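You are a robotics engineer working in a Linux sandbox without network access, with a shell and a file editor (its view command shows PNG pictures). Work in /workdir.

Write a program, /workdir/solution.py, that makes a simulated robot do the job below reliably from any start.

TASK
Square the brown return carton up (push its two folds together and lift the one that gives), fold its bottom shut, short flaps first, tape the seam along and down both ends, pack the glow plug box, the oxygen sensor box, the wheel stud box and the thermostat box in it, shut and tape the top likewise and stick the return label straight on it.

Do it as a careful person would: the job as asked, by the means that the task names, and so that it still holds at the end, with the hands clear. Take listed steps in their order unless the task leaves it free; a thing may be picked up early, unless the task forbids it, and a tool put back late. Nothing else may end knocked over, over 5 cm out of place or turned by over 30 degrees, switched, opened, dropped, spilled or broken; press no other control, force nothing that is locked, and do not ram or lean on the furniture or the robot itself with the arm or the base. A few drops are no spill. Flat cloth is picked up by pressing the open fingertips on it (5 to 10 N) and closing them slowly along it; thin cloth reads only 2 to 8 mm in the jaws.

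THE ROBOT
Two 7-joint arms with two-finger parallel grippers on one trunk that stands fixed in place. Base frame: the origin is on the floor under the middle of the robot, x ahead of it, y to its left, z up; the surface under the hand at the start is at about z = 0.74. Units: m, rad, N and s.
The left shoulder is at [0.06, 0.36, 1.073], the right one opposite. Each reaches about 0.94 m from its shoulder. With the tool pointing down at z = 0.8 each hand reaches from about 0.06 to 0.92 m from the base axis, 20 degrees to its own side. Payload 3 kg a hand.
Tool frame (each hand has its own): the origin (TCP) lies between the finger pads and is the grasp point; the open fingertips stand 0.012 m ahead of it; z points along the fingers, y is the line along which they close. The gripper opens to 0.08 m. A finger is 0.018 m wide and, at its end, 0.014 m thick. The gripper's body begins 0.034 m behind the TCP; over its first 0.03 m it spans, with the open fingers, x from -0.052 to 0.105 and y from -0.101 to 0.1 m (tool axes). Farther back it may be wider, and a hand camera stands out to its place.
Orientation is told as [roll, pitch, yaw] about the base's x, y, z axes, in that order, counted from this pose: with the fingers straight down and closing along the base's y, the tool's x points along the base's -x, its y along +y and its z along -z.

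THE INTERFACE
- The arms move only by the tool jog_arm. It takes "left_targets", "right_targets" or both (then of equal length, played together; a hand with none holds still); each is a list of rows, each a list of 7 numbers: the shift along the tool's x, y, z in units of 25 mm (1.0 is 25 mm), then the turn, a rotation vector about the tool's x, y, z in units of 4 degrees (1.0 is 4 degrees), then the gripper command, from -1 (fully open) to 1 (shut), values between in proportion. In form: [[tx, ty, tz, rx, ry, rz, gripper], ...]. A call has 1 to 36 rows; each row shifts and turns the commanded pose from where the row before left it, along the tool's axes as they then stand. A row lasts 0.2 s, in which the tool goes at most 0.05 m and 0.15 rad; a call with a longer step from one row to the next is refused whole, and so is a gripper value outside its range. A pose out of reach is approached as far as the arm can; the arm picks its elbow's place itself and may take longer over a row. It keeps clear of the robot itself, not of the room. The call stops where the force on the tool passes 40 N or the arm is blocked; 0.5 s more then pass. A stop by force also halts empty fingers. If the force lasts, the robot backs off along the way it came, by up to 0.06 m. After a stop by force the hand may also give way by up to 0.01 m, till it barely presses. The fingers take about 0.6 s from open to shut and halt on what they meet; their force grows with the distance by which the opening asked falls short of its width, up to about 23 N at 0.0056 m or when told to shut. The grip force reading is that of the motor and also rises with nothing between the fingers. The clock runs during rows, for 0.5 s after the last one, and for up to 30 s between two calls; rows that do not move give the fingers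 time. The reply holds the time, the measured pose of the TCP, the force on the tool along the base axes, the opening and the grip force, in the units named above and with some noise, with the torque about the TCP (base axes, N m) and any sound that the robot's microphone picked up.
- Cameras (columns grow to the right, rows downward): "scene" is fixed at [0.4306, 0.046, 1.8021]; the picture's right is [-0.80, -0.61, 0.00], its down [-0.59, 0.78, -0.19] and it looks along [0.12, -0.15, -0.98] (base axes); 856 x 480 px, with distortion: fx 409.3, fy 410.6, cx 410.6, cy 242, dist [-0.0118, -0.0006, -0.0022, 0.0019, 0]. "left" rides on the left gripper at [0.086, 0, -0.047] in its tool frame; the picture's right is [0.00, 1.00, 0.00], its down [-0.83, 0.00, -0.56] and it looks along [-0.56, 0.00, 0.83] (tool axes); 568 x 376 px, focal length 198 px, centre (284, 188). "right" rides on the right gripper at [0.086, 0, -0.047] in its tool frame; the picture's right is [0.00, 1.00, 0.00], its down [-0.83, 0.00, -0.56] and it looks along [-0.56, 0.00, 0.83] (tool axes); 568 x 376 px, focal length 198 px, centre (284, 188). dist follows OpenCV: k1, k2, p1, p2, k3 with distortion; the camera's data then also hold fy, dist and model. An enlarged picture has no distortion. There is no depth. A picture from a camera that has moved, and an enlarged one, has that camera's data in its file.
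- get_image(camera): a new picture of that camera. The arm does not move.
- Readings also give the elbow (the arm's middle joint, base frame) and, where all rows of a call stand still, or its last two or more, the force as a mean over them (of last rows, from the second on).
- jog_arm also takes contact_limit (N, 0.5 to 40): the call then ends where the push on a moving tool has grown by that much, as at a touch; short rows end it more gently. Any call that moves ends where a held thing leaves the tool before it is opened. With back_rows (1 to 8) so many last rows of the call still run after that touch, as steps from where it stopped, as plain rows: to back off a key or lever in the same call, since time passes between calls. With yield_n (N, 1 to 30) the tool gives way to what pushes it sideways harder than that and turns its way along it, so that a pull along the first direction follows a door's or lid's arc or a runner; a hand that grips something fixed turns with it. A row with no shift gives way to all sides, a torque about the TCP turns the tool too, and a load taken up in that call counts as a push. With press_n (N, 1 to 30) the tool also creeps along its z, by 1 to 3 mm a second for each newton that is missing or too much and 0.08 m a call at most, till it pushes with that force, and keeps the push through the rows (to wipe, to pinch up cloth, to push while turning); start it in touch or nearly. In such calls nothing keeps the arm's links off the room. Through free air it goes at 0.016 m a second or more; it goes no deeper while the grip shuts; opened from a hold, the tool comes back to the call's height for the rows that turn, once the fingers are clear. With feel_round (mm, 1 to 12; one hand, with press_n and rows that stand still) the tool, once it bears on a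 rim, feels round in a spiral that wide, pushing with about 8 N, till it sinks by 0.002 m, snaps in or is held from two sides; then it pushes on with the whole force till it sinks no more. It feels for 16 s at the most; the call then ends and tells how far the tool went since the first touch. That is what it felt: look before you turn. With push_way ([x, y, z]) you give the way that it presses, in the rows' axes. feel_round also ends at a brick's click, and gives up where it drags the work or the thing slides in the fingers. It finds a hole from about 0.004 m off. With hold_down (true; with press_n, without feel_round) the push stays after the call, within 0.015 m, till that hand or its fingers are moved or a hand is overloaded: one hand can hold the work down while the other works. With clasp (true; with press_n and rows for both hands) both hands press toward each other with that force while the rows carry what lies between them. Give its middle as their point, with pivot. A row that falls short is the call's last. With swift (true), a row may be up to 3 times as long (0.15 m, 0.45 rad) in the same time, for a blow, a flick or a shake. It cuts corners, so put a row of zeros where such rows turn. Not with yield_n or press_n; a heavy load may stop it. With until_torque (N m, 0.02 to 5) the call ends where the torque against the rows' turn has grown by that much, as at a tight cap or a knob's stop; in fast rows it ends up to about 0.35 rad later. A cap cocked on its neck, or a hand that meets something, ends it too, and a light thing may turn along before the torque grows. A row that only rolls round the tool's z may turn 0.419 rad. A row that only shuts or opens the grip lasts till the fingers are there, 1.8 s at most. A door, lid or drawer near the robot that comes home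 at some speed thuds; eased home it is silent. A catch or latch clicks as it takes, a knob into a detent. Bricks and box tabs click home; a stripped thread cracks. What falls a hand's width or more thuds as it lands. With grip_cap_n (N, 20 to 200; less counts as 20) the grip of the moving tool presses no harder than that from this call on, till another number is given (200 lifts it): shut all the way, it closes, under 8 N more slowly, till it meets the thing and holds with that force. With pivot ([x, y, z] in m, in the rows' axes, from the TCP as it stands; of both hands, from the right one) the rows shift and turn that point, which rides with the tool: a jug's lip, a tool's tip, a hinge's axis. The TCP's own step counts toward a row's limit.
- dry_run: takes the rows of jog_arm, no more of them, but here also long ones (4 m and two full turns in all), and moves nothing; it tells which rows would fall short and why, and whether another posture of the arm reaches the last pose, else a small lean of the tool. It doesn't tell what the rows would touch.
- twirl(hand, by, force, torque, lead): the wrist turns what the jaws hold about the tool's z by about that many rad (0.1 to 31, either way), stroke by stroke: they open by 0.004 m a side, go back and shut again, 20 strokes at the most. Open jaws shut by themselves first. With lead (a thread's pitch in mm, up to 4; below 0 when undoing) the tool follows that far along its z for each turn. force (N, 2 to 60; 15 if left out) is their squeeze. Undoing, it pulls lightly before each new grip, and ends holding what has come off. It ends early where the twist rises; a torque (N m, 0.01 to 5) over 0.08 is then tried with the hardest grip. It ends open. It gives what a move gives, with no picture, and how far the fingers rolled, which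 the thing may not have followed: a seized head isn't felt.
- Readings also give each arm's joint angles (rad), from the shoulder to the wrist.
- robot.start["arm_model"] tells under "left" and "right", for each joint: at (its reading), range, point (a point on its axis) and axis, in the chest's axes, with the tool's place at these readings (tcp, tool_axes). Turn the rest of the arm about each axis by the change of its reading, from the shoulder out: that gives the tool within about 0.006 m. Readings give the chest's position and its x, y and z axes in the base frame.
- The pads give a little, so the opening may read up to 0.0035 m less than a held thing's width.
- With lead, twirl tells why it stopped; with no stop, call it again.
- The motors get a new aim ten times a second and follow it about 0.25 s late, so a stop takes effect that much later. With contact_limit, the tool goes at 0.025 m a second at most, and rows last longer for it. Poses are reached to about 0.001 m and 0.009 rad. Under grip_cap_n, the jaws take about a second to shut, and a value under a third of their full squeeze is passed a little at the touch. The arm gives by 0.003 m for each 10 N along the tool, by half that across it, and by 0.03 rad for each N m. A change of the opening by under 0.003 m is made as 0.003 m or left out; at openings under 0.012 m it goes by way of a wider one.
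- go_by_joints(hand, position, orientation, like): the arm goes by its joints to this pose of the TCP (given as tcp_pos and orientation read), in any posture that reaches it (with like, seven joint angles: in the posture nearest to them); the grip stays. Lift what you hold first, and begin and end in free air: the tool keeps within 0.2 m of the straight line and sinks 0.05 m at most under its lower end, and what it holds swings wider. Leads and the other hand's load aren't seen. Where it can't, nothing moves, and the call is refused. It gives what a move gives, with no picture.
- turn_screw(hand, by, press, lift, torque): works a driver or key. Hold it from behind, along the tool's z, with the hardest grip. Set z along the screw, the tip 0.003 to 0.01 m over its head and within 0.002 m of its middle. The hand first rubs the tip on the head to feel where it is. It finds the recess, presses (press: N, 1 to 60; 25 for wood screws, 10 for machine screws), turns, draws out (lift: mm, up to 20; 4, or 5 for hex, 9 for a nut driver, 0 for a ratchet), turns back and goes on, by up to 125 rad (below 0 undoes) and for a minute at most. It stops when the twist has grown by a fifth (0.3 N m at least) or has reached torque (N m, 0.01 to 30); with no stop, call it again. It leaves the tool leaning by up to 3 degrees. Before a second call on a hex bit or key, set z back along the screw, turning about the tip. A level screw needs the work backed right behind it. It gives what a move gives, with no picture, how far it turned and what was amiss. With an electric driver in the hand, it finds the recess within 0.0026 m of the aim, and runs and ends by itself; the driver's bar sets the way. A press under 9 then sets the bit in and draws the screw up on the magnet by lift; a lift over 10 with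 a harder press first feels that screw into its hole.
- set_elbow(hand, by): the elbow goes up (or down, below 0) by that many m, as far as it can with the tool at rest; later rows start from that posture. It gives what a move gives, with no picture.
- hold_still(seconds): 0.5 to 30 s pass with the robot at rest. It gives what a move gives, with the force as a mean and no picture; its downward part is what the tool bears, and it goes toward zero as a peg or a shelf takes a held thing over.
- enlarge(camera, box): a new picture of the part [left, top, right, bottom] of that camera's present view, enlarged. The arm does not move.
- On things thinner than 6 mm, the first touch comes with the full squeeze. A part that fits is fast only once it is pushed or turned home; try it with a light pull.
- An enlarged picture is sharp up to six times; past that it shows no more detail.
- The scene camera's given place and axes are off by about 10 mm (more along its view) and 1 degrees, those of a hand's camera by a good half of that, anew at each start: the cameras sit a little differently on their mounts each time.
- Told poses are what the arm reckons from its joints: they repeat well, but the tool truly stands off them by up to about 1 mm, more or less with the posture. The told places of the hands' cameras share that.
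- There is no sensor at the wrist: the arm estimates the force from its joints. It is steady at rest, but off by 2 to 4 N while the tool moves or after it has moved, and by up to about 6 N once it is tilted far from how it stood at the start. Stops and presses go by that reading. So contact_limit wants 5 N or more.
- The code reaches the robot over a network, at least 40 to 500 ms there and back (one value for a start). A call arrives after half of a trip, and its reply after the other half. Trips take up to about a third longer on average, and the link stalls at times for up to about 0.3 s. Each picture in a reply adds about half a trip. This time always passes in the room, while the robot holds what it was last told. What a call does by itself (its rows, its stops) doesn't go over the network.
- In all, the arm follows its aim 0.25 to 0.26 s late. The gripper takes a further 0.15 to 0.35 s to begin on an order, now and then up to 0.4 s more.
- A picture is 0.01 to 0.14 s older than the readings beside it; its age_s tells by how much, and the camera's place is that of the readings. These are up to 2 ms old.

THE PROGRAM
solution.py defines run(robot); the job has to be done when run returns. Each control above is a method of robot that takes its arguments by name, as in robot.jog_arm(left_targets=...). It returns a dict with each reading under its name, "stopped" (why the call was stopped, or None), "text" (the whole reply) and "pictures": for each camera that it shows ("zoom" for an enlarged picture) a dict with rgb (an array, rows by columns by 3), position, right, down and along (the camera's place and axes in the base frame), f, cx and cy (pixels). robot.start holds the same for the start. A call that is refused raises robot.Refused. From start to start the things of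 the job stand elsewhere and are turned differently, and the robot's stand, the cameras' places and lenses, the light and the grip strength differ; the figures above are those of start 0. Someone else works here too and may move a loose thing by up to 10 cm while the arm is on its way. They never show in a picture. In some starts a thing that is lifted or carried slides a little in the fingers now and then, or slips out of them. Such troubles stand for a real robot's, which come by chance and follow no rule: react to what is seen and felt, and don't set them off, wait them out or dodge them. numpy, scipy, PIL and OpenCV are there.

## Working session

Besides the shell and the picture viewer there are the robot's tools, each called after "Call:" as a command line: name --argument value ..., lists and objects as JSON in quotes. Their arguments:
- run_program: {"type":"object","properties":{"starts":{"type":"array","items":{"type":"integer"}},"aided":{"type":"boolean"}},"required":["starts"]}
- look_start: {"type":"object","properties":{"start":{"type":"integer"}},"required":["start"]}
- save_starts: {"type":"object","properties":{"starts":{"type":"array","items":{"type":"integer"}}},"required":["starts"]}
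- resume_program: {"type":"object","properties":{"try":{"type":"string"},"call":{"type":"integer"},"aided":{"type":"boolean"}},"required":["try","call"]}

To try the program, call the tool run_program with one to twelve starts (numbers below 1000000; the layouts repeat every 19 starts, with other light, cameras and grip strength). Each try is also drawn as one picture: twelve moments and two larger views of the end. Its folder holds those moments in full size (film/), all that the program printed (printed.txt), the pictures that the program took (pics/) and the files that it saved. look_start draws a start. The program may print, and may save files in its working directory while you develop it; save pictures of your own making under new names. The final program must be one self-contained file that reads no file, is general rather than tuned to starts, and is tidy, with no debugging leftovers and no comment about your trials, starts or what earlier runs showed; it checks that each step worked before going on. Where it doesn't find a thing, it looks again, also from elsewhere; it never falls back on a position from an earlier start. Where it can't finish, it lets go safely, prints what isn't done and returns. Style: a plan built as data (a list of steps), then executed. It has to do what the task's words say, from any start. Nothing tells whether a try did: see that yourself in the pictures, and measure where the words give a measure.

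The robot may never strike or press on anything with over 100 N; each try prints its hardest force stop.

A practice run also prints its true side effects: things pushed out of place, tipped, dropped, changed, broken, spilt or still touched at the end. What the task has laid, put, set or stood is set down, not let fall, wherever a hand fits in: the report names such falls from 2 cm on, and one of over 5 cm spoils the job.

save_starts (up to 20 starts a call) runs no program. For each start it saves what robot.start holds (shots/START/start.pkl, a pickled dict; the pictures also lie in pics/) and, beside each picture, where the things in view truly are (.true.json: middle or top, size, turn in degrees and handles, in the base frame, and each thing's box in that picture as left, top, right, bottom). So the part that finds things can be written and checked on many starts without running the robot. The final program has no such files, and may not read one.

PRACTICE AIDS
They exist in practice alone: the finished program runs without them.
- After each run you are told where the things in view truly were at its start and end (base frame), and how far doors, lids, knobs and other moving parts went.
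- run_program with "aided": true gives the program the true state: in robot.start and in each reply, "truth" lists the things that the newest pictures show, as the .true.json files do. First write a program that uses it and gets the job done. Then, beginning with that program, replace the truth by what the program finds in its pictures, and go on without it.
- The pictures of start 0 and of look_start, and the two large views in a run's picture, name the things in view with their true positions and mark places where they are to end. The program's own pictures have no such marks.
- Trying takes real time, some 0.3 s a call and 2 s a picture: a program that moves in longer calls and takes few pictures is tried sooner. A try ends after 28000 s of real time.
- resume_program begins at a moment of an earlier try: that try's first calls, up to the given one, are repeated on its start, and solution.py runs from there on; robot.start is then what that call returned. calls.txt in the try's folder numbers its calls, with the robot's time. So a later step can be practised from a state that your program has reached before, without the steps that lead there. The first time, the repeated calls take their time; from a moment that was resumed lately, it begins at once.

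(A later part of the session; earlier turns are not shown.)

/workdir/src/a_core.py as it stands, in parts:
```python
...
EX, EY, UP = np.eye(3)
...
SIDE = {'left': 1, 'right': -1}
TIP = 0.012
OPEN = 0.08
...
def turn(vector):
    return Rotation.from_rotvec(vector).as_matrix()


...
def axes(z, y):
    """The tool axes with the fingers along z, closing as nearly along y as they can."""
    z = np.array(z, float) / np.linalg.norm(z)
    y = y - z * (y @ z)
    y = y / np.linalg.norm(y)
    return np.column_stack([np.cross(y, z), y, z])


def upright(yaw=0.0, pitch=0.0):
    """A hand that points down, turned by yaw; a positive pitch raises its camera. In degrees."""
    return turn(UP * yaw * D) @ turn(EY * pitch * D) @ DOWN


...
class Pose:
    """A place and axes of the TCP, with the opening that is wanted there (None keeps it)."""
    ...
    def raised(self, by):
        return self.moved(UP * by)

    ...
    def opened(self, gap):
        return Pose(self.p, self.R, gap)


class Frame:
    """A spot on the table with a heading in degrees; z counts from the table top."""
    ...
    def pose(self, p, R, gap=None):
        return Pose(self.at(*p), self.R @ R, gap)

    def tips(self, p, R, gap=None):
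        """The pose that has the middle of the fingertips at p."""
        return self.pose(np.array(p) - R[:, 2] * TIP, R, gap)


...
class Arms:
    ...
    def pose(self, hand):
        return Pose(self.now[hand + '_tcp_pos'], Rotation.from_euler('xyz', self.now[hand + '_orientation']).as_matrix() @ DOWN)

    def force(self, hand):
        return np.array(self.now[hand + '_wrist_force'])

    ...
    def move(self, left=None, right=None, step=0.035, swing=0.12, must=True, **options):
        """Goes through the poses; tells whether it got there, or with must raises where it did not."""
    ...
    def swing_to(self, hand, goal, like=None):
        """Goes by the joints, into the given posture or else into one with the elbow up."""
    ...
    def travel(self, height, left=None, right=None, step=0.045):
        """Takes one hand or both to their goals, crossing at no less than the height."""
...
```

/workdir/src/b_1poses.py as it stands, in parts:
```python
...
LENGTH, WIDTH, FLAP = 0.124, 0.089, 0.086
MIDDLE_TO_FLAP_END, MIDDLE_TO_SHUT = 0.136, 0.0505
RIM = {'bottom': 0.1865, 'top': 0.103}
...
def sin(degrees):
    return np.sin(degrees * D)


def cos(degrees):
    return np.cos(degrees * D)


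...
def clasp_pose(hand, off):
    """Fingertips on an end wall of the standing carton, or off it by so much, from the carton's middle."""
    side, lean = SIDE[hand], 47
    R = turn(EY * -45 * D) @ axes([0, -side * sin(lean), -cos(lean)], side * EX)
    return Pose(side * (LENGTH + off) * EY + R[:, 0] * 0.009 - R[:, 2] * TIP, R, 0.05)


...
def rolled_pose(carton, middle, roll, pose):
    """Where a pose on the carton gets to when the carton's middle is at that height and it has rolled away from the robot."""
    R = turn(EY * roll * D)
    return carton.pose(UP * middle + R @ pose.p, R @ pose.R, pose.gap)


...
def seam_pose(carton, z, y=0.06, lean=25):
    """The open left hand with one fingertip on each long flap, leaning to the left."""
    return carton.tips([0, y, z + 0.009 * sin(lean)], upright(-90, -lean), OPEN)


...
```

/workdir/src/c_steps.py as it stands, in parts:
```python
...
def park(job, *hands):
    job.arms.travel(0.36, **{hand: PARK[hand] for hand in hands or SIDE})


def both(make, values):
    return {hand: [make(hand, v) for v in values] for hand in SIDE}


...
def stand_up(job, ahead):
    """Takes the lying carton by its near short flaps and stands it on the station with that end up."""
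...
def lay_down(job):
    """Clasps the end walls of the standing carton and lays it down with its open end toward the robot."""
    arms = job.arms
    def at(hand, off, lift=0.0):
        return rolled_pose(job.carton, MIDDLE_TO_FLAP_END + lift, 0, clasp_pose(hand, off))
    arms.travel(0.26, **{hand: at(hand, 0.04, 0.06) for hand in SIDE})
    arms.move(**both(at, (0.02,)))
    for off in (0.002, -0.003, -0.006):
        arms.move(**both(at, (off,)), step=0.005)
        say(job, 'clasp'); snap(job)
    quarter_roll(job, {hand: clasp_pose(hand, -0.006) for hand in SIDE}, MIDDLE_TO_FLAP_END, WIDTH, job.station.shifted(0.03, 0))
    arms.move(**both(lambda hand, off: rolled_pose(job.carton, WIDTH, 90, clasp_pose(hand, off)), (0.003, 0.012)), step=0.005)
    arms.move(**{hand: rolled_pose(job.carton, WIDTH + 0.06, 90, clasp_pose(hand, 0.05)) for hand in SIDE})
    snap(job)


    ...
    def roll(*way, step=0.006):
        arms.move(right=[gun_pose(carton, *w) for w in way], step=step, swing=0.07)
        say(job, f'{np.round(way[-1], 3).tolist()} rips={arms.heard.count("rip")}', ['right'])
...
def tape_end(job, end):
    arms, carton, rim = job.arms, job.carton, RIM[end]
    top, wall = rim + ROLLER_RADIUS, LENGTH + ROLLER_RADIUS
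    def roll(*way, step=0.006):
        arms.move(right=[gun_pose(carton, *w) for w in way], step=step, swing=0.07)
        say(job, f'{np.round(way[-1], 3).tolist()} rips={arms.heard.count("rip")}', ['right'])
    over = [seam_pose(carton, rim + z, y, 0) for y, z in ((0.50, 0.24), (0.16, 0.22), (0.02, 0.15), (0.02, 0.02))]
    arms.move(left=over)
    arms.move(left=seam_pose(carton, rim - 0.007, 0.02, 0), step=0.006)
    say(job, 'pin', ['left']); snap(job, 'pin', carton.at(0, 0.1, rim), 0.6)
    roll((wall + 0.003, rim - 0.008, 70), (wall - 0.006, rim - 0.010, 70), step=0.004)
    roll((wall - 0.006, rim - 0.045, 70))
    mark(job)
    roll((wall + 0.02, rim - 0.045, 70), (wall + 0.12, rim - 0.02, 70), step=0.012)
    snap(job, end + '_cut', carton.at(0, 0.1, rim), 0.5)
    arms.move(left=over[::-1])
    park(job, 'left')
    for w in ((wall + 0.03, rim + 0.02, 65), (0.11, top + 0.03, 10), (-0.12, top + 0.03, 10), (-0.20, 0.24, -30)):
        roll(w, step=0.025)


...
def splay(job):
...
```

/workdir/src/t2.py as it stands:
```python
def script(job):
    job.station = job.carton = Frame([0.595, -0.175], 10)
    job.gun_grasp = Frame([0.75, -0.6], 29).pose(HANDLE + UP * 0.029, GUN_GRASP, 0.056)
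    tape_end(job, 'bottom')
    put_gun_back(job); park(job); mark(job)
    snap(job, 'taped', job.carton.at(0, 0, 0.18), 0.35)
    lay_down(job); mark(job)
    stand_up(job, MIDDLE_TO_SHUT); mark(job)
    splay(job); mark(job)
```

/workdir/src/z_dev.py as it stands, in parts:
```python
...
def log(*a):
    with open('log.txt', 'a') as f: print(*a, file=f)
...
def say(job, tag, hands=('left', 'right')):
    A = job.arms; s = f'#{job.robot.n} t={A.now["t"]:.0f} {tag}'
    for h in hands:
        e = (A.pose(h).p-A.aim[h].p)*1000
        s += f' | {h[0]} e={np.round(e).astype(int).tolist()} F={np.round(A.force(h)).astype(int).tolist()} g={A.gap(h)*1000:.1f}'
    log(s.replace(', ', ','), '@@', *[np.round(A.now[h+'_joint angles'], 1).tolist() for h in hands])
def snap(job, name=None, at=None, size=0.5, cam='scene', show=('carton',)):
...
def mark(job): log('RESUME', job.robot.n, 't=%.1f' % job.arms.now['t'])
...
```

```bash
/workdir/dev/L -v | tail -n +8 | cut -c1-230
```

```text
#8   !jog_arm heard: snap
#8 t=248 [0.256,0.166,70.0] rips=0 | r e=[0,0,0] F=[-2,0,-5] g=22.1 @@ [0.7, 0.8, 0.7, 1.5, -2.0, 1.6, -2.2]
#10   S bottom_cut bbf=90 carton=[-87,-1,136]/-83/90 fbf=90 lbf=90 lw=91 rbf=90
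#14 t=258 [0.166,0.206,65.0] rips=0 | r e=[0,0,0] F=[-1,2,-6] g=22.1 @@ [0.4, 0.5, 0.8, 1.9, -1.9, 1.4, -2.1]
#15 t=262 [0.11,0.228,10.0] rips=0 | r e=[1,1,0] F=[-2,4,-6] g=22.1 @@ [-0.1, -0.2, 0.6, 2.3, -1.9, 0.3, -1.2]
#16 t=264 [-0.12,0.228,10.0] rips=0 | r e=[1,0,1] F=[-1,2,-7] g=22.1 @@ [0.5, -0.2, -0.4, 2.2, -2.9, 0.1, -0.5]
#17 t=268 [-0.2,0.24,-30.0] rips=0 | r e=[1,1,1] F=[-1,3,-7] g=22.1 @@ [1.5, -0.9, -1.7, 1.9, -2.5, -0.2, -1.1]
   REFUSED go_by_joints it found no way there; nothing moved
   REFUSED go_by_joints it found no way there; nothing moved
ut_gun_back(job); park(job); mark(job)
    ~~~~~~~~~~~~^^^^^
  File "solution.py", line 563, in put_gun_back
    arms.swing_to('right', grasp.raised(0.25))
    ~~~~~~~~~~~~~^^^^^^^^^^^^^^^^^^^^^^^^^^^^^
  File "solution.py", line 212, in swing_to
    self.now = self.robot.go_by_joints(**where)
               ~~~~~~~~~~~~~~~~~~~~~~~^^^^^^^^^
  File "solution.py", line 604, in call
    try: o = getattr(s._r, name)(**kw)
             ~~~~~~~~~~~~~~~~~~~^^^^^^
           ~~~~~~~~~~~~^^
Refused: it found no way there; nothing moved

END 17
offset 113 (049_start12)
```

```bash
cd /workdir/src; python3 - <<'E'
s=open('c_steps.py').read()
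s=s.replace("""for w in ((wall + 0.03, rim + 0.02, 65), (0.11, top + 0.03, 10), (-0.12, top + 0.03, 10), (-0.20, 0.24, -30)):
        roll(w, step=0.025)""","roll((wall + 0.06, rim + 0.05, 55), (0.08, 0.25, 10), step=0.03)")
s=s.replace("    arms.swing_to('right', grasp.raised(0.25))\n","    arms.travel(0.38, right=grasp.opened(0.0).raised(0.2), step=0.03)\n    say(job, 'gun over', ['right'])\n")
open('c_steps.py','w').write(s)
E
./B t2.py
```

```text
(no output)
```

Call:
resume_program --try "047_start12" --call 113 --aided true

```text
start 12: the program ran to its end; ended at 313 s after 47 calls; force stops 0; side effects: none; picture: runs/050_start12/film.png
truly, at the start (base frame, m): brown return carton middle [0.596, -0.26, 0.742], turned -98.0 degrees; glow plug box middle [0.579, 0.056, 0.754], turned -21.0 degrees; brown return carton inside top [0.552, -0.253, 0.828], turned -98.0 degrees; oxygen sensor box middle [0.533, 0.187, 0.762], turned 28.0 degrees; wheel stud box middle [0.679, -0.04, 0.76], turned 98.0 degrees; thermostat box middle [0.667, 0.234, 0.765], turned -20.0 degrees; return label middle [0.792, 0.004, 0.815], turned -116.0 degrees; brown return carton left wall middle [0.601, -0.225, 0.749], turned to 2.0 degrees (shut 90.0, open 0.0); brown return carton left bottom flap middle [0.512, -0.212, 0.749], turned to 0.0 degrees (shut 90.0, open 0.0); brown return carton front bottom flap middle [0.503, -0.246, 0.742], turned to 0.0 degrees (shut 90.0, open 0.0); brown return carton back wall middle [0.571, -0.428, 0.752], turned to 178.0 degrees (shut 90.0, open 0.0); brown return carton back bottom flap middle [0.479, -0.414, 0.752], turned to 0.0 degrees (shut 90.0, open 0.0); brown return carton left top flap middle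 [0.69, -0.238, 0.749], turned to 0.0 degrees (shut 90.0, open 0.0); brown return carton front top flap middle [0.689, -0.274, 0.742], turned to 0.0 degrees (shut 90.0, open 0.0); brown return carton back top flap middle [0.664, -0.442, 0.752], turned to 0.0 degrees (shut 90.0, open 0.0); label feeder middle [0.815, -0.007, 0.777], turned -116.0 degrees
truly, at the end (base frame, m): brown return carton middle [0.542, -0.184, 0.876], turned -80.0 degrees; glow plug box middle [0.68, 0.139, 0.754], turned 0.0 degrees; brown return carton inside top [0.628, -0.17, 0.921], turned -80.0 degrees; oxygen sensor box middle [0.533, 0.187, 0.762], turned 28.0 degrees; wheel stud box middle [0.56, 0.299, 0.76], turned -90.0 degrees; thermostat box middle [0.667, 0.239, 0.765], turned -18.0 degrees; return label middle [0.792, 0.004, 0.815], turned -116.0 degrees; brown return carton right bottom flap middle [0.64, -0.246, 0.923], turned to 90.0 degrees (shut 90.0, open 0.0); brown return carton left bottom flap middle [0.615, -0.091, 0.923], turned to 90.0 degrees (shut 90.0, open 0.0); brown return carton right wall middle [0.649, -0.288, 0.876], turned to 90.8 degrees (shut 90.0, open 0.0); brown return carton left wall middle [0.607, -0.048, 0.876], turned to 90.8 degrees (shut 90.0, open 0.0); brown return carton front bottom flap middle [0.585, -0.177, 0.927], turned to 90.3 degrees (shut 90.0, open 0.0); brown return carton back bottom flap middle [0.67, -0.16, 0.927], turned to 90.3 degrees (shut 90.0, open 0.0); brown return carton left top flap middle [0.607, -0.049, 0.787], turned to 1.0 degrees (shut 90.0, open 0.0); brown return carton back wall middle [0.713, -0.152, 0.876], turned to 89.2 degrees (shut 90.0, open 0.0); brown return carton front top flap middle [0.542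, -0.184, 0.783], turned to -0.3 degrees (shut 90.0, open 0.0)
truly, parts that move: brown return carton left wall turns from 90 (shut) to 0 (open) degrees: 2 at the start, 2 to 90.8 on the way, 90.8 at the end; brown return carton left bottom flap turns from 90 (shut) to 0 (open) degrees: 0 at the start, 0 to 90.5 on the way, 90 at the end; brown return carton front bottom flap turns from 90 (shut) to 0 (open) degrees: 0 at the start, 0 to 90.3 on the way, 90.3 at the end; brown return carton back wall turns from 90 (shut) to 0 (open) degrees: 178 at the start, 89.2 to 178 on the way, 89.2 at the end; brown return carton back bottom flap turns from 90 (shut) to 0 (open) degrees: 0 at the start, 0 to 90.3 on the way, 90.3 at the end; brown return carton left top flap turns from 90 (shut) to 0 (open) degrees: 0 at the start, 0 to 1 on the way, 1 at the end; brown return carton front top flap turns from 90 (shut) to 0 (open) degrees: 0 at the start, -0.3 to 1.6 on the way, -0.3 at the end; brown return carton back top flap turns from 90 (shut) to 0 (open) degrees: 0 at the start, 0 to 1.2 on the way, 0.9 at the end
```

```bash
/workdir/dev/L -v | tail -n +11 | cut -c1-230
```

```text
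#14 t=260 [0.08,0.25,10.0] rips=0 | r e=[0,1,1] F=[-2,2,-8] g=22.1 @@ [-0.1, -0.3, 0.5, 2.2, -1.9, 0.2, -1.2]
#16 t=267 gun over | r e=[2,1,2] F=[-2,2,-5] g=22.1 @@ [0.3, 0.8, -0.9, 1.6, 1.1, 1.1, -1.5]
#18 t=271 gun down | r e=[4,0,3] F=[-2,2,-2] g=22.1 @@ [0.1, 1.1, -0.7, 1.6, 1.3, 0.9, -1.7]
#21   S  red=[84,-445,29]/29/0
RESUME 23 t=278.3
#25   S taped carton=[-87,-1,136]/-83/90 rbf=90
#29 t=286 clasp | l e=[2,0,0] F=[-2,1,0] g=49.6 | r e=[2,0,1] F=[0,4,-3] g=50.0 @@ [1.2, 0.5, -0.6, 2.1, 2.7, 0.6, -3.5] [2.1, -0.6, -2.2, 2.2, 1.2, 0.6, -3.4]
#30   S  bbf=90 carton=[-88,2,136]/-83/90 fbf=90 lbf=90 lw=91 rbf=90
#31 t=288 clasp | l e=[2,3,0] F=[-2,5,0] g=49.6 | r e=[2,-3,1] F=[-1,-2,-3] g=50.0 @@ [1.3, 0.6, -0.6, 2.1, 2.7, 0.6, -3.5] [2.1, -0.6, -2.2, 2.2, 1.2, 0.6, -3.4]
#32   S  bbf=90 carton=[-86,-1,136]/-81/90 fbf=90 lbf=90 lw=91 rbf=90
#33 t=288 clasp | l e=[3,6,-1] F=[-3,9,-1] g=49.6 | r e=[3,-6,1] F=[1,-6,-4] g=50.0 @@ [1.3, 0.6, -0.6, 2.1, 2.7, 0.6, -3.5] [2.1, -0.6, -2.2, 2.2, 1.2, 0.6, -3.4]
#34   S  bbf=90 carton=[-85,-1,136]/-81/90 fbf=90 lbf=90 lw=91 rbf=90
#35 t=294 rolled | l e=[3,6,-1] F=[-1,8,2] g=49.6 | r e=[4,-5,3] F=[2,-8,0] g=50.0 @@ [0.7, 0.9, -0.4, 1.6, 1.5, 1.4, -1.5] [2.5, -1.2, -2.3, 1.3, 0.0, 1.7, -1.3]
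#36   S  bbf=90 carton=[-83,-1,136]/-81/90 fbf=90 lbf=90 lw=91 rbf=90
#37 t=295 down | l e=[2,5,0] F=[-2,9,1] g=49.6 | r e=[4,-6,2] F=[1,-6,-3] g=50.0 @@ [0.7, 0.9, -0.4, 1.6, 1.5, 1.4, -1.5] [2.5, -1.2, -2.3, 1.3, 0.0, 1.7, -1.3]
#40   S  bbf=90 carton=[-113,-1,136]/-81/90 fbf=90 lbf=90 lw=91 rbf=90
RESUME 40 t=297.9
#45 t=308 pinch | l e=[3,1,1] F=[-3,0,-2] g=0.0 | r e=[2,0,1] F=[-1,1,-2] g=0.0 @@ [2.2, 1.4, -1.2, 2.2, -0.3, 0.2, 2.0] [1.7, 0.8, -1.4, 2.7, 2.7, 0.7, -2.1]
#46   S  bbf=90 carton=[-105,-2,136]/-80/90 fbf=90 lbf=90 lw=91 rbf=90
#47   !jog_arm stopped in row 23 (left hand): the arm was blocked (arm near the other arm); the commanded pose is now the measured one
ob, {hand: pinch_pose(hand, 0.0) for hand in SIDE}, WIDTH, ahead, job.station)
    ~~~~~~~~~~~~^^^^^^^^^^^^^^^^^^^^^^^^^^^^^^^^^^^^^^^^^^^^^^^^^^^^^^^^^^^^^^^^^^^^^^^^^^^^^^^^
  File "solution.py", line 438, in quarter_roll
    job.arms.move(**both(lambda hand, angle: at(hand, angle, 0.004), range(0, 91, 15)), step=0.012, swing=0.07)
    ~~~~~~~~~~~~~^^^^^^^^^^^^^^^^^^^^^^^^^^^^^^^^^^^^^^^^^^^^^^^^^^^^^^^^^^^^^^^^^^^^^^^^^^^^^^^^^^^^^^^^^^^^^^
  File "solution.py", line 185, in move
    raise Trouble('a move was cut short: ' + why)
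<run_path>.Trouble: a move was cut short: stopped in row 23 (left hand): the arm was blocked (arm near the other arm); the commanded pose is now the measured one

END 47
offset 113 (050_start12)
```

```bash
cd /workdir/src; cat > t3.py <<'E'
def script(job):
    A = job.arms; C = job.carton = Frame([0.595, -0.178], 7); rim = RIM['bottom']
    def rub(hand, n, t, reach, tag, z=0.15, y=0.0):
        n, t = np.array(n, float), np.array(t, float)
        R = axes(-n*sin(50) - UP*cos(50), np.cross(n, UP))
        if R[:, 0] @ n < 0: R = R @ turn(UP*np.pi)
        def at(off, s): return C.tips(n*(reach+off) + UP*z + EY*y + t*s + R[:, 0]*0.009, R, 0.024)
        A.travel(0.26, **{hand: at(0.04, 0).raised(0.03)}); A.move(**{hand: [at(0.01, 0), at(-0.005, 0)]}, step=0.006)
        out = []
        for s in (0.012, -0.012, 0.012):
            A.move(**{hand: at(-0.005, s)}, step=0.006); f = C.R.T @ A.force(hand); e = C.R.T @ (A.pose(hand).p - A.aim[hand].p)*1000
            out.append(f'Ft={f@t:.1f} Fn={f@n:.1f} et={e@t:.1f} en={e@n:.1f}')
        log(tag, ' | '.join(out)); A.move(**{hand: at(0.04, 0)}); snap(job); park(job, hand)
    A.travel(0.3, left=seam_pose(C, rim+0.02, 0.07, 20)); A.move(left=seam_pose(C, rim-0.012, 0.07, 20), step=0.006); say(job, 'pin')
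    rub('right', -EY, EX, LENGTH, 'right wall x'); rub('right', -EY, UP, LENGTH, 'right wall z')
    rub('right', -EX, EY, WIDTH, 'near wall y', y=-0.08)
    A.move(left=seam_pose(C, rim+0.05, 0.07, 20)); park(job, 'left')
    pin = lambda z: C.tips([0, -0.05, z], upright(90, -15), OPEN)
    A.travel(0.3, right=pin(rim+0.03)); A.move(right=pin(rim-0.010), step=0.006); say(job, 'pin')
    rub('left', EY, EX, LENGTH, 'left wall x'); rub('left', EY, UP, LENGTH, 'left wall z')
E
./B t3.py
```

```text
(no output)
```

Call:
resume_program --try "050_start12" --call 136 --aided true

```text
start 12: the program ran to its end; ended at 389 s after 60 calls; force stops 0; side effects: pr carton back bottom is still touched; pr carton front bottom is still touched; picture: runs/051_start12/film.png
truly, at the start (base frame, m): brown return carton middle [0.596, -0.26, 0.742], turned -98.0 degrees; glow plug box middle [0.579, 0.056, 0.754], turned -21.0 degrees; brown return carton inside top [0.552, -0.253, 0.828], turned -98.0 degrees; oxygen sensor box middle [0.533, 0.187, 0.762], turned 28.0 degrees; wheel stud box middle [0.679, -0.04, 0.76], turned 98.0 degrees; thermostat box middle [0.667, 0.234, 0.765], turned -20.0 degrees; return label middle [0.792, 0.004, 0.815], turned -116.0 degrees; brown return carton left wall middle [0.601, -0.225, 0.749], turned to 2.0 degrees (shut 90.0, open 0.0); brown return carton left bottom flap middle [0.512, -0.212, 0.749], turned to 0.0 degrees (shut 90.0, open 0.0); brown return carton front bottom flap middle [0.503, -0.246, 0.742], turned to 0.0 degrees (shut 90.0, open 0.0); brown return carton back wall middle [0.571, -0.428, 0.752], turned to 178.0 degrees (shut 90.0, open 0.0); brown return carton back bottom flap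 middle [0.479, -0.414, 0.752], turned to 0.0 degrees (shut 90.0, open 0.0); brown return carton left top flap middle [0.69, -0.238, 0.749], turned to 0.0 degrees (shut 90.0, open 0.0); brown return carton front top flap middle [0.689, -0.274, 0.742], turned to 0.0 degrees (shut 90.0, open 0.0); brown return carton back top flap middle [0.664, -0.442, 0.752], turned to 0.0 degrees (shut 90.0, open 0.0); label feeder middle [0.815, -0.007, 0.777], turned -116.0 degrees
truly, at the end (base frame, m): brown return carton middle [0.512, -0.191, 0.876], turned -83.0 degrees; glow plug box middle [0.68, 0.139, 0.754], turned 0.0 degrees; brown return carton inside top [0.598, -0.18, 0.921], turned -83.0 degrees; oxygen sensor box middle [0.533, 0.187, 0.762], turned 28.0 degrees; wheel stud box middle [0.56, 0.299, 0.76], turned -90.0 degrees; thermostat box middle [0.667, 0.239, 0.765], turned -18.0 degrees; return label middle [0.792, 0.004, 0.815], turned -116.0 degrees; brown return carton right bottom flap middle [0.607, -0.257, 0.923], turned to 90.4 degrees (shut 90.0, open 0.0); brown return carton front bottom flap middle [0.555, -0.186, 0.927], turned to 90.3 degrees (shut 90.0, open 0.0); brown return carton back bottom flap middle [0.641, -0.173, 0.927], turned to 90.3 degrees (shut 90.0, open 0.0); brown return carton right wall middle [0.613, -0.3, 0.876], turned to 90.7 degrees (shut 90.0, open 0.0); brown return carton back wall middle [0.684, -0.167, 0.876], turned to 89.3 degrees (shut 90.0, open 0.0); brown return carton left bottom flap middle [0.589, -0.101, 0.923], turned to 90.4 degrees (shut 90.0, open 0.0); brown return carton right top flap middle [0.613, -0.3, 0.786], turned to 0.0 degrees (shut 90.0, open 0.0); brown return carton left wall middle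 [0.583, -0.058, 0.876], turned to 90.7 degrees (shut 90.0, open 0.0); brown return carton back top flap middle [0.682, -0.167, 0.783], turned to 2.9 degrees (shut 90.0, open 0.0)
truly, parts that move: brown return carton left wall turns from 90 (shut) to 0 (open) degrees: 2 at the start, 2 to 90.8 on the way, 90.7 at the end; brown return carton left bottom flap turns from 90 (shut) to 0 (open) degrees: 0 at the start, 0 to 90.5 on the way, 90.4 at the end; brown return carton front bottom flap turns from 90 (shut) to 0 (open) degrees: 0 at the start, 0 to 90.3 on the way, 90.3 at the end; brown return carton back wall turns from 90 (shut) to 0 (open) degrees: 178 at the start, 89.2 to 178 on the way, 89.3 at the end; brown return carton back bottom flap turns from 90 (shut) to 0 (open) degrees: 0 at the start, 0 to 90.3 on the way, 90.3 at the end; brown return carton left top flap turns from 90 (shut) to 0 (open) degrees: 0 at the start, 0 to 0 on the way, 0 at the end; brown return carton front top flap turns from 90 (shut) to 0 (open) degrees: 0 at the start, -1.1 to 1.6 on the way, -1 at the end; brown return carton back top flap turns from 90 (shut) to 0 (open) degrees: 0 at the start, 0 to 3 on the way, 2.9 at the end
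```

```bash
/workdir/dev/L | cut -c1-230
```

```text
#4 t=286 pin | l e=[2,1,13] F=[-2,4,28] g=79.6 | r e=[-1,0,0] F=[-2,1,-1] g=79.9
right wall x Ft=-0.2 Fn=4.0 et=-0.3 en=5.8 | Ft=1.9 Fn=6.1 et=0.2 en=6.0 | Ft=-1.0 Fn=1.1 et=-0.7 en=5.6
#12   S  bbf=90 carton=[-85,-3,136]/-83/90 fbf=90 lbf=90 lw=91 rbf=90
right wall z Ft=-3.0 Fn=4.5 et=-1.1 en=5.9 | Ft=-3.0 Fn=2.7 et=-1.2 en=5.8 | Ft=-4.6 Fn=4.9 et=-0.9 en=5.8
#22   S  bbf=90 carton=[-85,-3,136]/-83/90 fbf=90 lbf=90 lw=91 rbf=90
near wall y Ft=2.2 Fn=4.8 et=-1.6 en=1.5 | Ft=2.0 Fn=4.3 et=-1.0 en=1.4 | Ft=1.1 Fn=4.4 et=-1.3 en=1.0
#32   S  bbf=90 carton=[-85,-3,136]/-83/90 fbf=90 lbf=90 lw=91 rbf=90
#40 t=352 pin | l e=[-1,0,0] F=[1,-1,-1] g=79.6 | r e=[3,-1,14] F=[-4,6,32] g=79.9
left wall x Ft=-1.5 Fn=5.2 et=-0.8 en=4.4 | Ft=0.9 Fn=3.8 et=-0.8 en=4.0 | Ft=-1.4 Fn=5.6 et=-1.0 en=4.5
#48   S  bbf=90 btf=3 carton=[-84,-3,136]/-83/90 fbf=90 lbf=90 lw=91
left wall z Ft=-2.3 Fn=4.2 et=-4.0 en=4.2 | Ft=0.5 Fn=3.6 et=-3.4 en=4.4 | Ft=-2.1 Fn=4.0 et=-4.3 en=4.3
#58   S  bbf=90 btf=3 carton=[-84,-3,136]/-83/90 fbf=90 lbf=90 lw=91
END 60
offset 136 (051_start12)
```

```bash
cd /workdir/src; cat > t3.py <<'E'
def script(job):
    A = job.arms; C = job.carton = Frame([0.595, -0.178], 7); rim = RIM['bottom']
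    def rub(hand, n, t, p, R, tag, depth=0.008):
        n, t = np.array(n, float), np.array(t, float)
        def at(off, s): return C.tips(p + n*off + t*s + R[:, 0]*0.009, R, 0.024)
        A.travel(0.26, **{hand: at(0.04, 0).raised(0.03)}); A.move(**{hand: [at(0.01, 0), at(-depth, 0)]}, step=0.006)
        out = []
        for s in (0.012, -0.012, 0.012):
            A.move(**{hand: at(-depth, s)}, step=0.006); f = C.R.T @ A.force(hand); e = C.R.T @ (A.pose(hand).p - A.aim[hand].p)*1000
            out.append(f'Ft={f@t:.1f} Fn={f@n:.1f} et={e@t:.1f} en={e@n:.1f}')
        log(tag, ' | '.join(out)); A.move(**{hand: at(0.04, 0)}); snap(job); park(job, hand)
    A.travel(0.3, left=seam_pose(C, rim+0.02, 0.07, 20)); A.move(left=seam_pose(C, rim-0.014, 0.07, 20), step=0.006); say(job, 'pin')
    rub('right', UP, EY, np.array([-0.04, -0.08, rim]), upright(90, 5), 'top')
    R = axes(EX*sin(50) - UP*cos(50), EY); R = R if R[0, 0] < 0 else R @ turn(UP*np.pi)
    rub('right', -EX, EY, np.array([-WIDTH, -0.05, 0.14]), R, 'near', 0.010)
    A.move(left=seam_pose(C, rim+0.05, 0.07, 20)); park(job, 'left'); snap(job)
    C = job.carton = Frame([0.598, -0.178], 7)
    def at(hand, off, lift=0.0): return rolled_pose(C, MIDDLE_TO_FLAP_END + lift, 0, clasp_pose(hand, off))
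    A.travel(0.26, **{hand: at(hand, 0.04, 0.06) for hand in SIDE}); A.move(**both(at, (0.02,))); A.move(**both(at, (0.001,)), step=0.005)
    A.move(**both(lambda h, l: at(h, 0.001, l), (0, 0, 0, 0, 0, 0, 0.03)), step=0.004, clasp=True, press_n=20, must=False); say(job, 'clasp'); snap(job)
E
./B t3.py
```

```text
(no output)
```

Call:
resume_program --try "050_start12" --call 136 --aided true

```text
start 12: the program ran to its end; ended at 337 s after 34 calls; force stops 0; side effects: pr carton right is still touched; pr carton left is still touched; picture: runs/052_start12/film.png
truly, at the start (base frame, m): brown return carton middle [0.596, -0.26, 0.742], turned -98.0 degrees; glow plug box middle [0.579, 0.056, 0.754], turned -21.0 degrees; brown return carton inside top [0.552, -0.253, 0.828], turned -98.0 degrees; oxygen sensor box middle [0.533, 0.187, 0.762], turned 28.0 degrees; wheel stud box middle [0.679, -0.04, 0.76], turned 98.0 degrees; thermostat box middle [0.667, 0.234, 0.765], turned -20.0 degrees; return label middle [0.792, 0.004, 0.815], turned -116.0 degrees; brown return carton left wall middle [0.601, -0.225, 0.749], turned to 2.0 degrees (shut 90.0, open 0.0); brown return carton left bottom flap middle [0.512, -0.212, 0.749], turned to 0.0 degrees (shut 90.0, open 0.0); brown return carton front bottom flap middle [0.503, -0.246, 0.742], turned to 0.0 degrees (shut 90.0, open 0.0); brown return carton back wall middle [0.571, -0.428, 0.752], turned to 178.0 degrees (shut 90.0, open 0.0); brown return carton back bottom flap middle [0.479, -0.414, 0.752], turned to 0.0 degrees (shut 90.0, open 0.0); brown return carton left top flap middle [0.69, -0.238, 0.749], turned to 0.0 degrees (shut 90.0, open 0.0); brown return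 carton front top flap middle [0.689, -0.274, 0.742], turned to 0.0 degrees (shut 90.0, open 0.0); brown return carton back top flap middle [0.664, -0.442, 0.752], turned to 0.0 degrees (shut 90.0, open 0.0); label feeder middle [0.815, -0.007, 0.777], turned -116.0 degrees
truly, at the end (base frame, m): brown return carton middle [0.51, -0.188, 0.876], turned -85.0 degrees; glow plug box middle [0.68, 0.139, 0.754], turned 0.0 degrees; brown return carton inside top [0.597, -0.181, 0.921], turned -85.0 degrees; oxygen sensor box middle [0.533, 0.187, 0.762], turned 28.0 degrees; wheel stud box middle [0.56, 0.299, 0.76], turned -90.0 degrees; thermostat box middle [0.667, 0.239, 0.765], turned -18.0 degrees; return label middle [0.792, 0.004, 0.815], turned -116.0 degrees; brown return carton left wall middle [0.587, -0.058, 0.876], turned to 90.7 degrees (shut 90.0, open 0.0); brown return carton right wall middle [0.607, -0.301, 0.876], turned to 90.7 degrees (shut 90.0, open 0.0); brown return carton right bottom flap middle [0.603, -0.258, 0.923], turned to 90.5 degrees (shut 90.0, open 0.0); brown return carton left bottom flap middle [0.591, -0.101, 0.923], turned to 90.5 degrees (shut 90.0, open 0.0); brown return carton left top flap middle [0.587, -0.058, 0.787], turned to 0.0 degrees (shut 90.0, open 0.0); brown return carton right top flap middle [0.607, -0.301, 0.787], turned to 0.0 degrees (shut 90.0, open 0.0); brown return carton back bottom flap middle [0.64, -0.175, 0.927], turned to 90.3 degrees (shut 90.0, open 0.0); brown return carton front bottom flap middle [0.553, -0.184, 0.927], turned to 90.3 degrees (shut 90.0, open 0.0); brown return carton back wall middle [0.683, -0.171, 0.876], turned to 89.3 degrees (shut 90.0, open 0.0)
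truly, parts that move: brown return carton left wall turns from 90 (shut) to 0 (open) degrees: 2 at the start, 2 to 90.8 on the way, 90.7 at the end; brown return carton left bottom flap turns from 90 (shut) to 0 (open) degrees: 0 at the start, 0 to 90.6 on the way, 90.5 at the end; brown return carton front bottom flap turns from 90 (shut) to 0 (open) degrees: 0 at the start, 0 to 90.3 on the way, 90.3 at the end; brown return carton back wall turns from 90 (shut) to 0 (open) degrees: 178 at the start, 89.2 to 178 on the way, 89.3 at the end; brown return carton back bottom flap turns from 90 (shut) to 0 (open) degrees: 0 at the start, 0 to 90.3 on the way, 90.3 at the end; brown return carton left top flap turns from 90 (shut) to 0 (open) degrees: 0 at the start, 0 to 0 on the way, 0 at the end; brown return carton front top flap turns from 90 (shut) to 0 (open) degrees: 0 at the start, -3.1 to 1.2 on the way, 0.7 at the end; brown return carton back top flap turns from 90 (shut) to 0 (open) degrees: 0 at the start, 0 to 5.4 on the way, 1.2 at the end
```

```bash
/workdir/dev/L | cut -c1-230
```

```text
#4 t=286 pin | l e=[2,1,15] F=[-3,4,30] g=79.6 | r e=[-1,0,0] F=[-1,2,0] g=79.9
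top Ft=-22.1 Fn=29.9 et=-12.9 en=10.0 | Ft=21.7 Fn=28.3 et=8.1 en=9.9 | Ft=-21.9 Fn=28.6 et=-12.1 en=10.3
#12   S  bbf=90 btf=3 carton=[-84,-2,136]/-83/90 fbf=90 lw=91
near Ft=2.6 Fn=11.6 et=-1.2 en=3.1 | Ft=1.4 Fn=10.0 et=-1.1 en=2.9 | Ft=2.1 Fn=11.7 et=-0.8 en=3.0
#22   S  bbf=90 carton=[-84,-3,136]/-83/90 fbf=90 lw=91 rbf=90
#28   S  carton=[-87,-2,136]/-83/90 rbf=90
#33 t=337 clasp | l e=[2,-2,-4] F=[-3,21,-2] g=49.6 | r e=[-1,1,0] F=[2,-17,-3] g=50.0
#34   S  bbf=90 carton=[-89,1,136]/-85/90 fbf=90 lbf=90 lw=91 rbf=90
END 34
offset 136 (052_start12)
```

```bash
cd /workdir/src; cat > t3.py <<'E'
def script(job):
    A = job.arms; C = job.carton = Frame([0.595, -0.178], 7); rim = RIM['bottom']
    def rub(hand, n, t, p, R, tag, gap, edge=0.009, depth=0.005):
        n, t = np.array(n, float), np.array(t, float)
        def at(off, s): return C.tips(p + n*off + t*s + R[:, 0]*edge, R, gap)
        A.travel(0.0, **{hand: at(0.03, 0)}); A.move(**{hand: [at(0.01, 0), at(-depth, 0)]}, step=0.006)
        out = []
        for s in (0.010, -0.010):
            A.move(**{hand: at(-depth, s)}, step=0.006); f = C.R.T @ A.force(hand); e = C.R.T @ (A.pose(hand).p - A.aim[hand].p)*1000
            out.append(f'Ft={f@t:.1f} Fn={f@n:.1f} et={e@t:.1f} en={e@n:.1f}')
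        log(tag, ' | '.join(out)); A.move(**{hand: at(0.03, 0)})
    A.travel(0.3, left=seam_pose(C, rim+0.02, 0.07, 20)); A.move(left=seam_pose(C, rim-0.014, 0.07, 20), step=0.006); say(job, 'pin')
    A.travel(0.3, right=C.tips([-0.04, -0.09, rim+0.04], upright(90, -20), 0.024))
    rub('right', UP, EY, np.array([-0.04, -0.09, rim]), turn(EY*4*D) @ upright(90, -20), 'top -20 rolled', 0.024, -0.009)
    rub('right', UP, EY, np.array([-0.04, -0.09, rim+0.004]), turn(EY*20*D) @ upright(90, 0), 'top x20', 0.0, 0)
    A.move(right=C.tips([0, -0.2, rim+0.04], upright(90, -20), 0.024))
    for a, gap in ((42, 0.0), (25, 0.0), (25, 0.024), (8, 0.0), (8, 0.024), (0, 0.024)):
        rub('right', -EY, EX, np.array([0, -LENGTH, 0.15]), upright(90, a-90), f'right wall {a} {gap}', gap)
    snap(job)
E
./B t3.py
```

```text
(no output)
```

Call:
resume_program --try "050_start12" --call 136 --aided true

```text
start 12: the program ran to its end; ended at 352 s after 56 calls; force stops 0; side effects: pr carton back bottom is still touched; pr carton front bottom is still touched; picture: runs/053_start12/film.png
truly, at the start (base frame, m): brown return carton middle [0.596, -0.26, 0.742], turned -98.0 degrees; glow plug box middle [0.579, 0.056, 0.754], turned -21.0 degrees; brown return carton inside top [0.552, -0.253, 0.828], turned -98.0 degrees; oxygen sensor box middle [0.533, 0.187, 0.762], turned 28.0 degrees; wheel stud box middle [0.679, -0.04, 0.76], turned 98.0 degrees; thermostat box middle [0.667, 0.234, 0.765], turned -20.0 degrees; return label middle [0.792, 0.004, 0.815], turned -116.0 degrees; brown return carton left wall middle [0.601, -0.225, 0.749], turned to 2.0 degrees (shut 90.0, open 0.0); brown return carton left bottom flap middle [0.512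, -0.212, 0.749], turned to 0.0 degrees (shut 90.0, open 0.0); brown return carton front bottom flap middle [0.503, -0.246, 0.742], turned to 0.0 degrees (shut 90.0, open 0.0); brown return carton back wall middle [0.571, -0.428, 0.752], turned to 178.0 degrees (shut 90.0, open 0.0); brown return carton back bottom flap middle [0.479, -0.414, 0.752], turned to 0.0 degrees (shut 90.0, open 0.0); brown return carton left top flap middle [0.69, -0.238, 0.749], turned to 0.0 degrees (shut 90.0, open 0.0); brown return carton front top flap middle [0.689, -0.274, 0.742], turned to 0.0 degrees (shut 90.0, open 0.0); brown return carton back top flap middle [0.664, -0.442, 0.752], turned to 0.0 degrees (shut 90.0, open 0.0); label feeder middle [0.815, -0.007, 0.777], turned -116.0 degrees
truly, at the end (base frame, m): brown return carton middle [0.509, -0.188, 0.876], turned -84.0 degrees; glow plug box middle [0.68, 0.139, 0.754], turned 0.0 degrees; brown return carton inside top [0.596, -0.179, 0.921], turned -84.0 degrees; oxygen sensor box middle [0.533, 0.187, 0.762], turned 28.0 degrees; wheel stud box middle [0.56, 0.299, 0.76], turned -90.0 degrees; thermostat box middle [0.667, 0.239, 0.765], turned -18.0 degrees; return label middle [0.792, 0.004, 0.815], turned -116.0 degrees; brown return carton right wall middle [0.608, -0.299, 0.876], turned to 90.8 degrees (shut 90.0, open 0.0); brown return carton left wall middle [0.583, -0.057, 0.876], turned to 90.8 degrees (shut 90.0, open 0.0); brown return carton back bottom flap middle [0.639, -0.172, 0.927], turned to 90.3 degrees (shut 90.0, open 0.0); brown return carton front bottom flap middle [0.552, -0.184, 0.927], turned to 90.3 degrees (shut 90.0, open 0.0); brown return carton right bottom flap middle [0.603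, -0.256, 0.923], turned to 90.5 degrees (shut 90.0, open 0.0); brown return carton right top flap middle [0.608, -0.299, 0.787], turned to 0.0 degrees (shut 90.0, open 0.0); brown return carton back wall middle [0.682, -0.168, 0.876], turned to 89.2 degrees (shut 90.0, open 0.0); brown return carton left top flap middle [0.583, -0.057, 0.786], turned to 0.0 degrees (shut 90.0, open 0.0); brown return carton back top flap middle [0.68, -0.168, 0.783], turned to 1.8 degrees (shut 90.0, open 0.0)
truly, parts that move: brown return carton left wall turns from 90 (shut) to 0 (open) degrees: 2 at the start, 2 to 90.8 on the way, 90.8 at the end; brown return carton left bottom flap turns from 90 (shut) to 0 (open) degrees: 0 at the start, 0 to 90.6 on the way, 90.6 at the end; brown return carton front bottom flap turns from 90 (shut) to 0 (open) degrees: 0 at the start, 0 to 90.3 on the way, 90.3 at the end; brown return carton back wall turns from 90 (shut) to 0 (open) degrees: 178 at the start, 89.2 to 178 on the way, 89.2 at the end; brown return carton back bottom flap turns from 90 (shut) to 0 (open) degrees: 0 at the start, 0 to 90.3 on the way, 90.3 at the end; brown return carton left top flap turns from 90 (shut) to 0 (open) degrees: 0 at the start, 0 to 0 on the way, 0 at the end; brown return carton front top flap turns from 90 (shut) to 0 (open) degrees: 0 at the start, -0.2 to 1.2 on the way, -0.2 at the end; brown return carton back top flap turns from 90 (shut) to 0 (open) degrees: 0 at the start, 0 to 2.6 on the way, 1.8 at the end
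```

```bash
/workdir/dev/L | cut -c1-230
```

```text
#4 t=286 pin | l e=[2,1,15] F=[-3,4,30] g=79.6 | r e=[-1,0,0] F=[-1,2,0] g=79.9
top -20 rolled Ft=-14.6 Fn=18.9 et=-10.3 en=7.5 | Ft=21.9 Fn=24.8 et=7.5 en=7.3
top x20 Ft=-17.6 Fn=19.0 et=-9.9 en=6.1 | Ft=18.7 Fn=18.6 et=7.5 en=6.2
right wall 42 0.0 Ft=-0.2 Fn=8.6 et=-0.9 en=7.0 | Ft=-2.0 Fn=7.8 et=-1.1 en=7.6
right wall 25 0.0 Ft=-0.6 Fn=7.1 et=-0.9 en=7.4 | Ft=-0.1 Fn=9.5 et=-0.9 en=7.4
right wall 25 0.024 Ft=-0.4 Fn=6.3 et=-1.5 en=7.7 | Ft=-1.0 Fn=7.3 et=-0.9 en=7.8
right wall 8 0.0 Ft=-6.2 Fn=4.0 et=-3.4 en=5.9 | Ft=6.5 Fn=4.9 et=0.7 en=5.9
right wall 8 0.024 Ft=-5.0 Fn=2.6 et=-2.3 en=4.9 | Ft=5.4 Fn=4.0 et=0.9 en=5.3
right wall 0 0.024 Ft=-5.6 Fn=3.4 et=-3.0 en=4.4 | Ft=5.4 Fn=3.2 et=0.3 en=5.0
#56   S  bbf=90 carton=[-87,1,136]/-84/90 fbf=90 lw=91 rbf=90
END 56
offset 136 (053_start12)
```

```bash
cd /workdir/src; python3 - <<'E'
s=open('b_1poses.py').read()
s=s.replace("""    side, lean = SIDE[hand], 47
    R = turn(EY * -45 * D) @ axes([0, -side * sin(lean), -cos(lean)], side * EX)
    return Pose(side * (LENGTH + off) * EY + R[:, 0] * 0.009 - R[:, 2] * TIP, R, 0.05)""",
"""    side, lean = SIDE[hand], 86
    R = turn(EY * -35 * D) @ axes([0, -side * sin(lean), -cos(lean)], side * EX)
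    return Pose([-0.055, side * (LENGTH + off), 0.015] - R[:, 2] * TIP, R, 0.03)""")
open('b_1poses.py','w').write(s)
s=open('c_steps.py').read()
s=s.replace("(0.002, -0.003, -0.006)","(0.002, -0.005)").replace("clasp_pose(hand, -0.006)","clasp_pose(hand, -0.005)")
open('c_steps.py','w').write(s)
open('t2.py','w').write('''def script(job):
    job.station = job.carton = Frame([0.595, -0.175], 10)
    lay_down(job); mark(job)
    if job.robot.truth['carton']['tilt'] > 45 and job.robot.truth['carton']['centre'][2] > 0.87 and job.robot.truth['carton']['centre'][2] < 0.885: return
    stand_up(job, MIDDLE_TO_SHUT); mark(job)
    splay(job); mark(job)
''')
E
./B t2.py
```

```text
(no output)
```

Call:
resume_program --try "050_start12" --call 136 --aided true

```text
start 12: the program ran to its end; ended at 313 s after 21 calls; force stops 0; side effects: pr carton left top is still touched; pr carton right top is still touched; pr carton front top is still touched; picture: runs/054_start12/film.png
truly, at the start (base frame, m): brown return carton middle [0.596, -0.26, 0.742], turned -98.0 degrees; glow plug box middle [0.579, 0.056, 0.754], turned -21.0 degrees; brown return carton inside top [0.552, -0.253, 0.828], turned -98.0 degrees; oxygen sensor box middle [0.533, 0.187, 0.762], turned 28.0 degrees; wheel stud box middle [0.679, -0.04, 0.76], turned 98.0 degrees; thermostat box middle [0.667, 0.234, 0.765], turned -20.0 degrees; return label middle [0.792, 0.004, 0.815], turned -116.0 degrees; brown return carton left wall middle [0.601, -0.225, 0.749], turned to 2.0 degrees (shut 90.0, open 0.0); brown return carton left bottom flap middle [0.512, -0.212, 0.749], turned to 0.0 degrees (shut 90.0, open 0.0); brown return carton front bottom flap middle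 [0.503, -0.246, 0.742], turned to 0.0 degrees (shut 90.0, open 0.0); brown return carton back wall middle [0.571, -0.428, 0.752], turned to 178.0 degrees (shut 90.0, open 0.0); brown return carton back bottom flap middle [0.479, -0.414, 0.752], turned to 0.0 degrees (shut 90.0, open 0.0); brown return carton left top flap middle [0.69, -0.238, 0.749], turned to 0.0 degrees (shut 90.0, open 0.0); brown return carton front top flap middle [0.689, -0.274, 0.742], turned to 0.0 degrees (shut 90.0, open 0.0); brown return carton back top flap middle [0.664, -0.442, 0.752], turned to 0.0 degrees (shut 90.0, open 0.0); label feeder middle [0.815, -0.007, 0.777], turned -116.0 degrees
truly, at the end (base frame, m): brown return carton middle [0.713, -0.152, 0.876], turned -78.0 degrees; glow plug box middle [0.68, 0.139, 0.754], turned 0.0 degrees; brown return carton inside top [0.664, -0.162, 0.792], turned -78.0 degrees; oxygen sensor box middle [0.533, 0.187, 0.762], turned 28.0 degrees; wheel stud box middle [0.56, 0.299, 0.76], turned -90.0 degrees; thermostat box middle [0.667, 0.239, 0.765], turned -18.0 degrees; return label middle [0.792, 0.004, 0.815], turned -116.0 degrees; brown return carton left top flap middle [0.57, -0.055, 0.906], turned to -1.0 degrees (shut 90.0, open 0.0); brown return carton right top flap middle [0.619, -0.295, 0.906], turned to 0.1 degrees (shut 90.0, open 0.0); brown return carton front top flap middle [0.664, -0.162, 0.955], turned to 1.1 degrees (shut 90.0, open 0.0); brown return carton left wall middle [0.617, -0.046, 0.83], turned to 90.8 degrees (shut 90.0, open 0.0); brown return carton right wall middle [0.665, -0.285, 0.83], turned to 90.8 degrees (shut 90.0, open 0.0); brown return carton back top flap middle [0.521, -0.189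, 0.864], turned to 1.2 degrees (shut 90.0, open 0.0); brown return carton right bottom flap middle [0.682, -0.238, 0.79], turned to 90.0 degrees (shut 90.0, open 0.0); brown return carton left bottom flap middle [0.649, -0.084, 0.79], turned to 90.0 degrees (shut 90.0, open 0.0); brown return carton back wall middle [0.569, -0.179, 0.784], turned to 89.2 degrees (shut 90.0, open 0.0)
truly, parts that move: brown return carton left wall turns from 90 (shut) to 0 (open) degrees: 2 at the start, 2 to 90.8 on the way, 90.8 at the end; brown return carton left bottom flap turns from 90 (shut) to 0 (open) degrees: 0 at the start, 0 to 90.4 on the way, 90 at the end; brown return carton front bottom flap turns from 90 (shut) to 0 (open) degrees: 0 at the start, 0 to 90.3 on the way, 90.3 at the end; brown return carton back wall turns from 90 (shut) to 0 (open) degrees: 178 at the start, 89.2 to 178 on the way, 89.2 at the end; brown return carton back bottom flap turns from 90 (shut) to 0 (open) degrees: 0 at the start, 0 to 90.3 on the way, 90.3 at the end; brown return carton left top flap turns from 90 (shut) to 0 (open) degrees: 0 at the start, -1 to 1.3 on the way, -1 at the end; brown return carton front top flap turns from 90 (shut) to 0 (open) degrees: 0 at the start, 0 to 1.2 on the way, 1.1 at the end; brown return carton back top flap turns from 90 (shut) to 0 (open) degrees: 0 at the start, 0 to 2.8 on the way, 1.2 at the end
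```

```bash
/workdir/dev/L -v | cut -c1-230
```

```text
#5 t=287 clasp | l e=[-1,1,-3] F=[-1,0,-1] g=29.9 | r e=[-1,-1,-1] F=[-1,4,-3] g=29.9 @@ [0.6, 0.5, -0.1, 2.3, 2.3, 1.3, -3.4] [2.0, -0.9, -2.3, 2.0, 0.7, 1.3, -3.0]
#6   S  bbf=90 carton=[-87,-1,136]/-83/90 fbf=90 lbf=90 lw=91 rbf=90
#7 t=288 clasp | l e=[-1,6,-3] F=[-4,11,2] g=29.6 | r e=[1,-5,0] F=[2,-5,-4] g=30.3 @@ [0.6, 0.5, -0.1, 2.3, 2.2, 1.3, -3.4] [2.0, -0.9, -2.3, 2.0, 0.7, 1.3, -3.0]
#8   S  bbf=90 carton=[-87,0,137]/-83/90 fbf=90 lbf=90 lw=91 rbf=90
#9 t=294 rolled | l e=[0,6,-2] F=[-2,6,5] g=30.6 | r e=[1,-6,-1] F=[1,-4,-3] g=30.3 @@ [0.4, 0.7, 0.0, 1.9, 2.0, 1.3, -1.7] [2.4, -1.1, -2.4, 1.6, 0.7, 1.5, -1.3]
#10   S  btf=3 carton=[35,0,182]/-81/176 fbf=90 lw=91
#11 t=295 down | l e=[1,5,0] F=[-2,5,7] g=30.9 | r e=[1,-6,-1] F=[2,-2,-5] g=30.3 @@ [0.4, 0.7, 0.0, 1.9, 2.0, 1.3, -1.7] [2.3, -1.1, -2.4, 1.6, 0.6, 1.5, -1.3]
#14   S  carton=[6,0,175]/-80/180 fbf=90 lw=91
RESUME 14 t=297.8
#19 t=308 pinch | l e=[-2,2,-2] F=[-2,-1,-2] g=3.1 | r e=[0,0,-1] F=[-1,1,-1] g=3.4 @@ [2.2, 1.5, -1.2, 2.2, 0.2, 0.2, 1.6] [1.8, 0.9, -1.4, 2.7, 2.7, 0.8, -2.0]
#20   S  carton=[6,-1,175]/-80/180 fbf=90 lw=91
#21   !jog_arm left hand out of reach, approached as far as the arm can: row 21 (row 21: the arm would meet the other arm; short by 0.005 m and 0.052 rad)
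e(hand, 0.0) for hand in SIDE}, WIDTH, ahead, job.station)
    ~~~~~~~~~~~~^^^^^^^^^^^^^^^^^^^^^^^^^^^^^^^^^^^^^^^^^^^^^^^^^^^^^^^^^^^^^^^^^^^^^^^^^^^^^^^^
  File "solution.py", line 438, in quarter_roll
    job.arms.move(**both(lambda hand, angle: at(hand, angle, 0.004), range(0, 91, 15)), step=0.012, swing=0.07)
    ~~~~~~~~~~~~~^^^^^^^^^^^^^^^^^^^^^^^^^^^^^^^^^^^^^^^^^^^^^^^^^^^^^^^^^^^^^^^^^^^^^^^^^^^^^^^^^^^^^^^^^^^^^^
  File "solution.py", line 185, in move
    raise Trouble('a move was cut short: ' + why)
<run_path>.Trouble: a move was cut short: left hand out of reach, approached as far as the arm can: row 21 (row 21: the arm would meet the other arm; short by 0.005 m and 0.052 rad)

END 21
offset 136 (054_start12)
```

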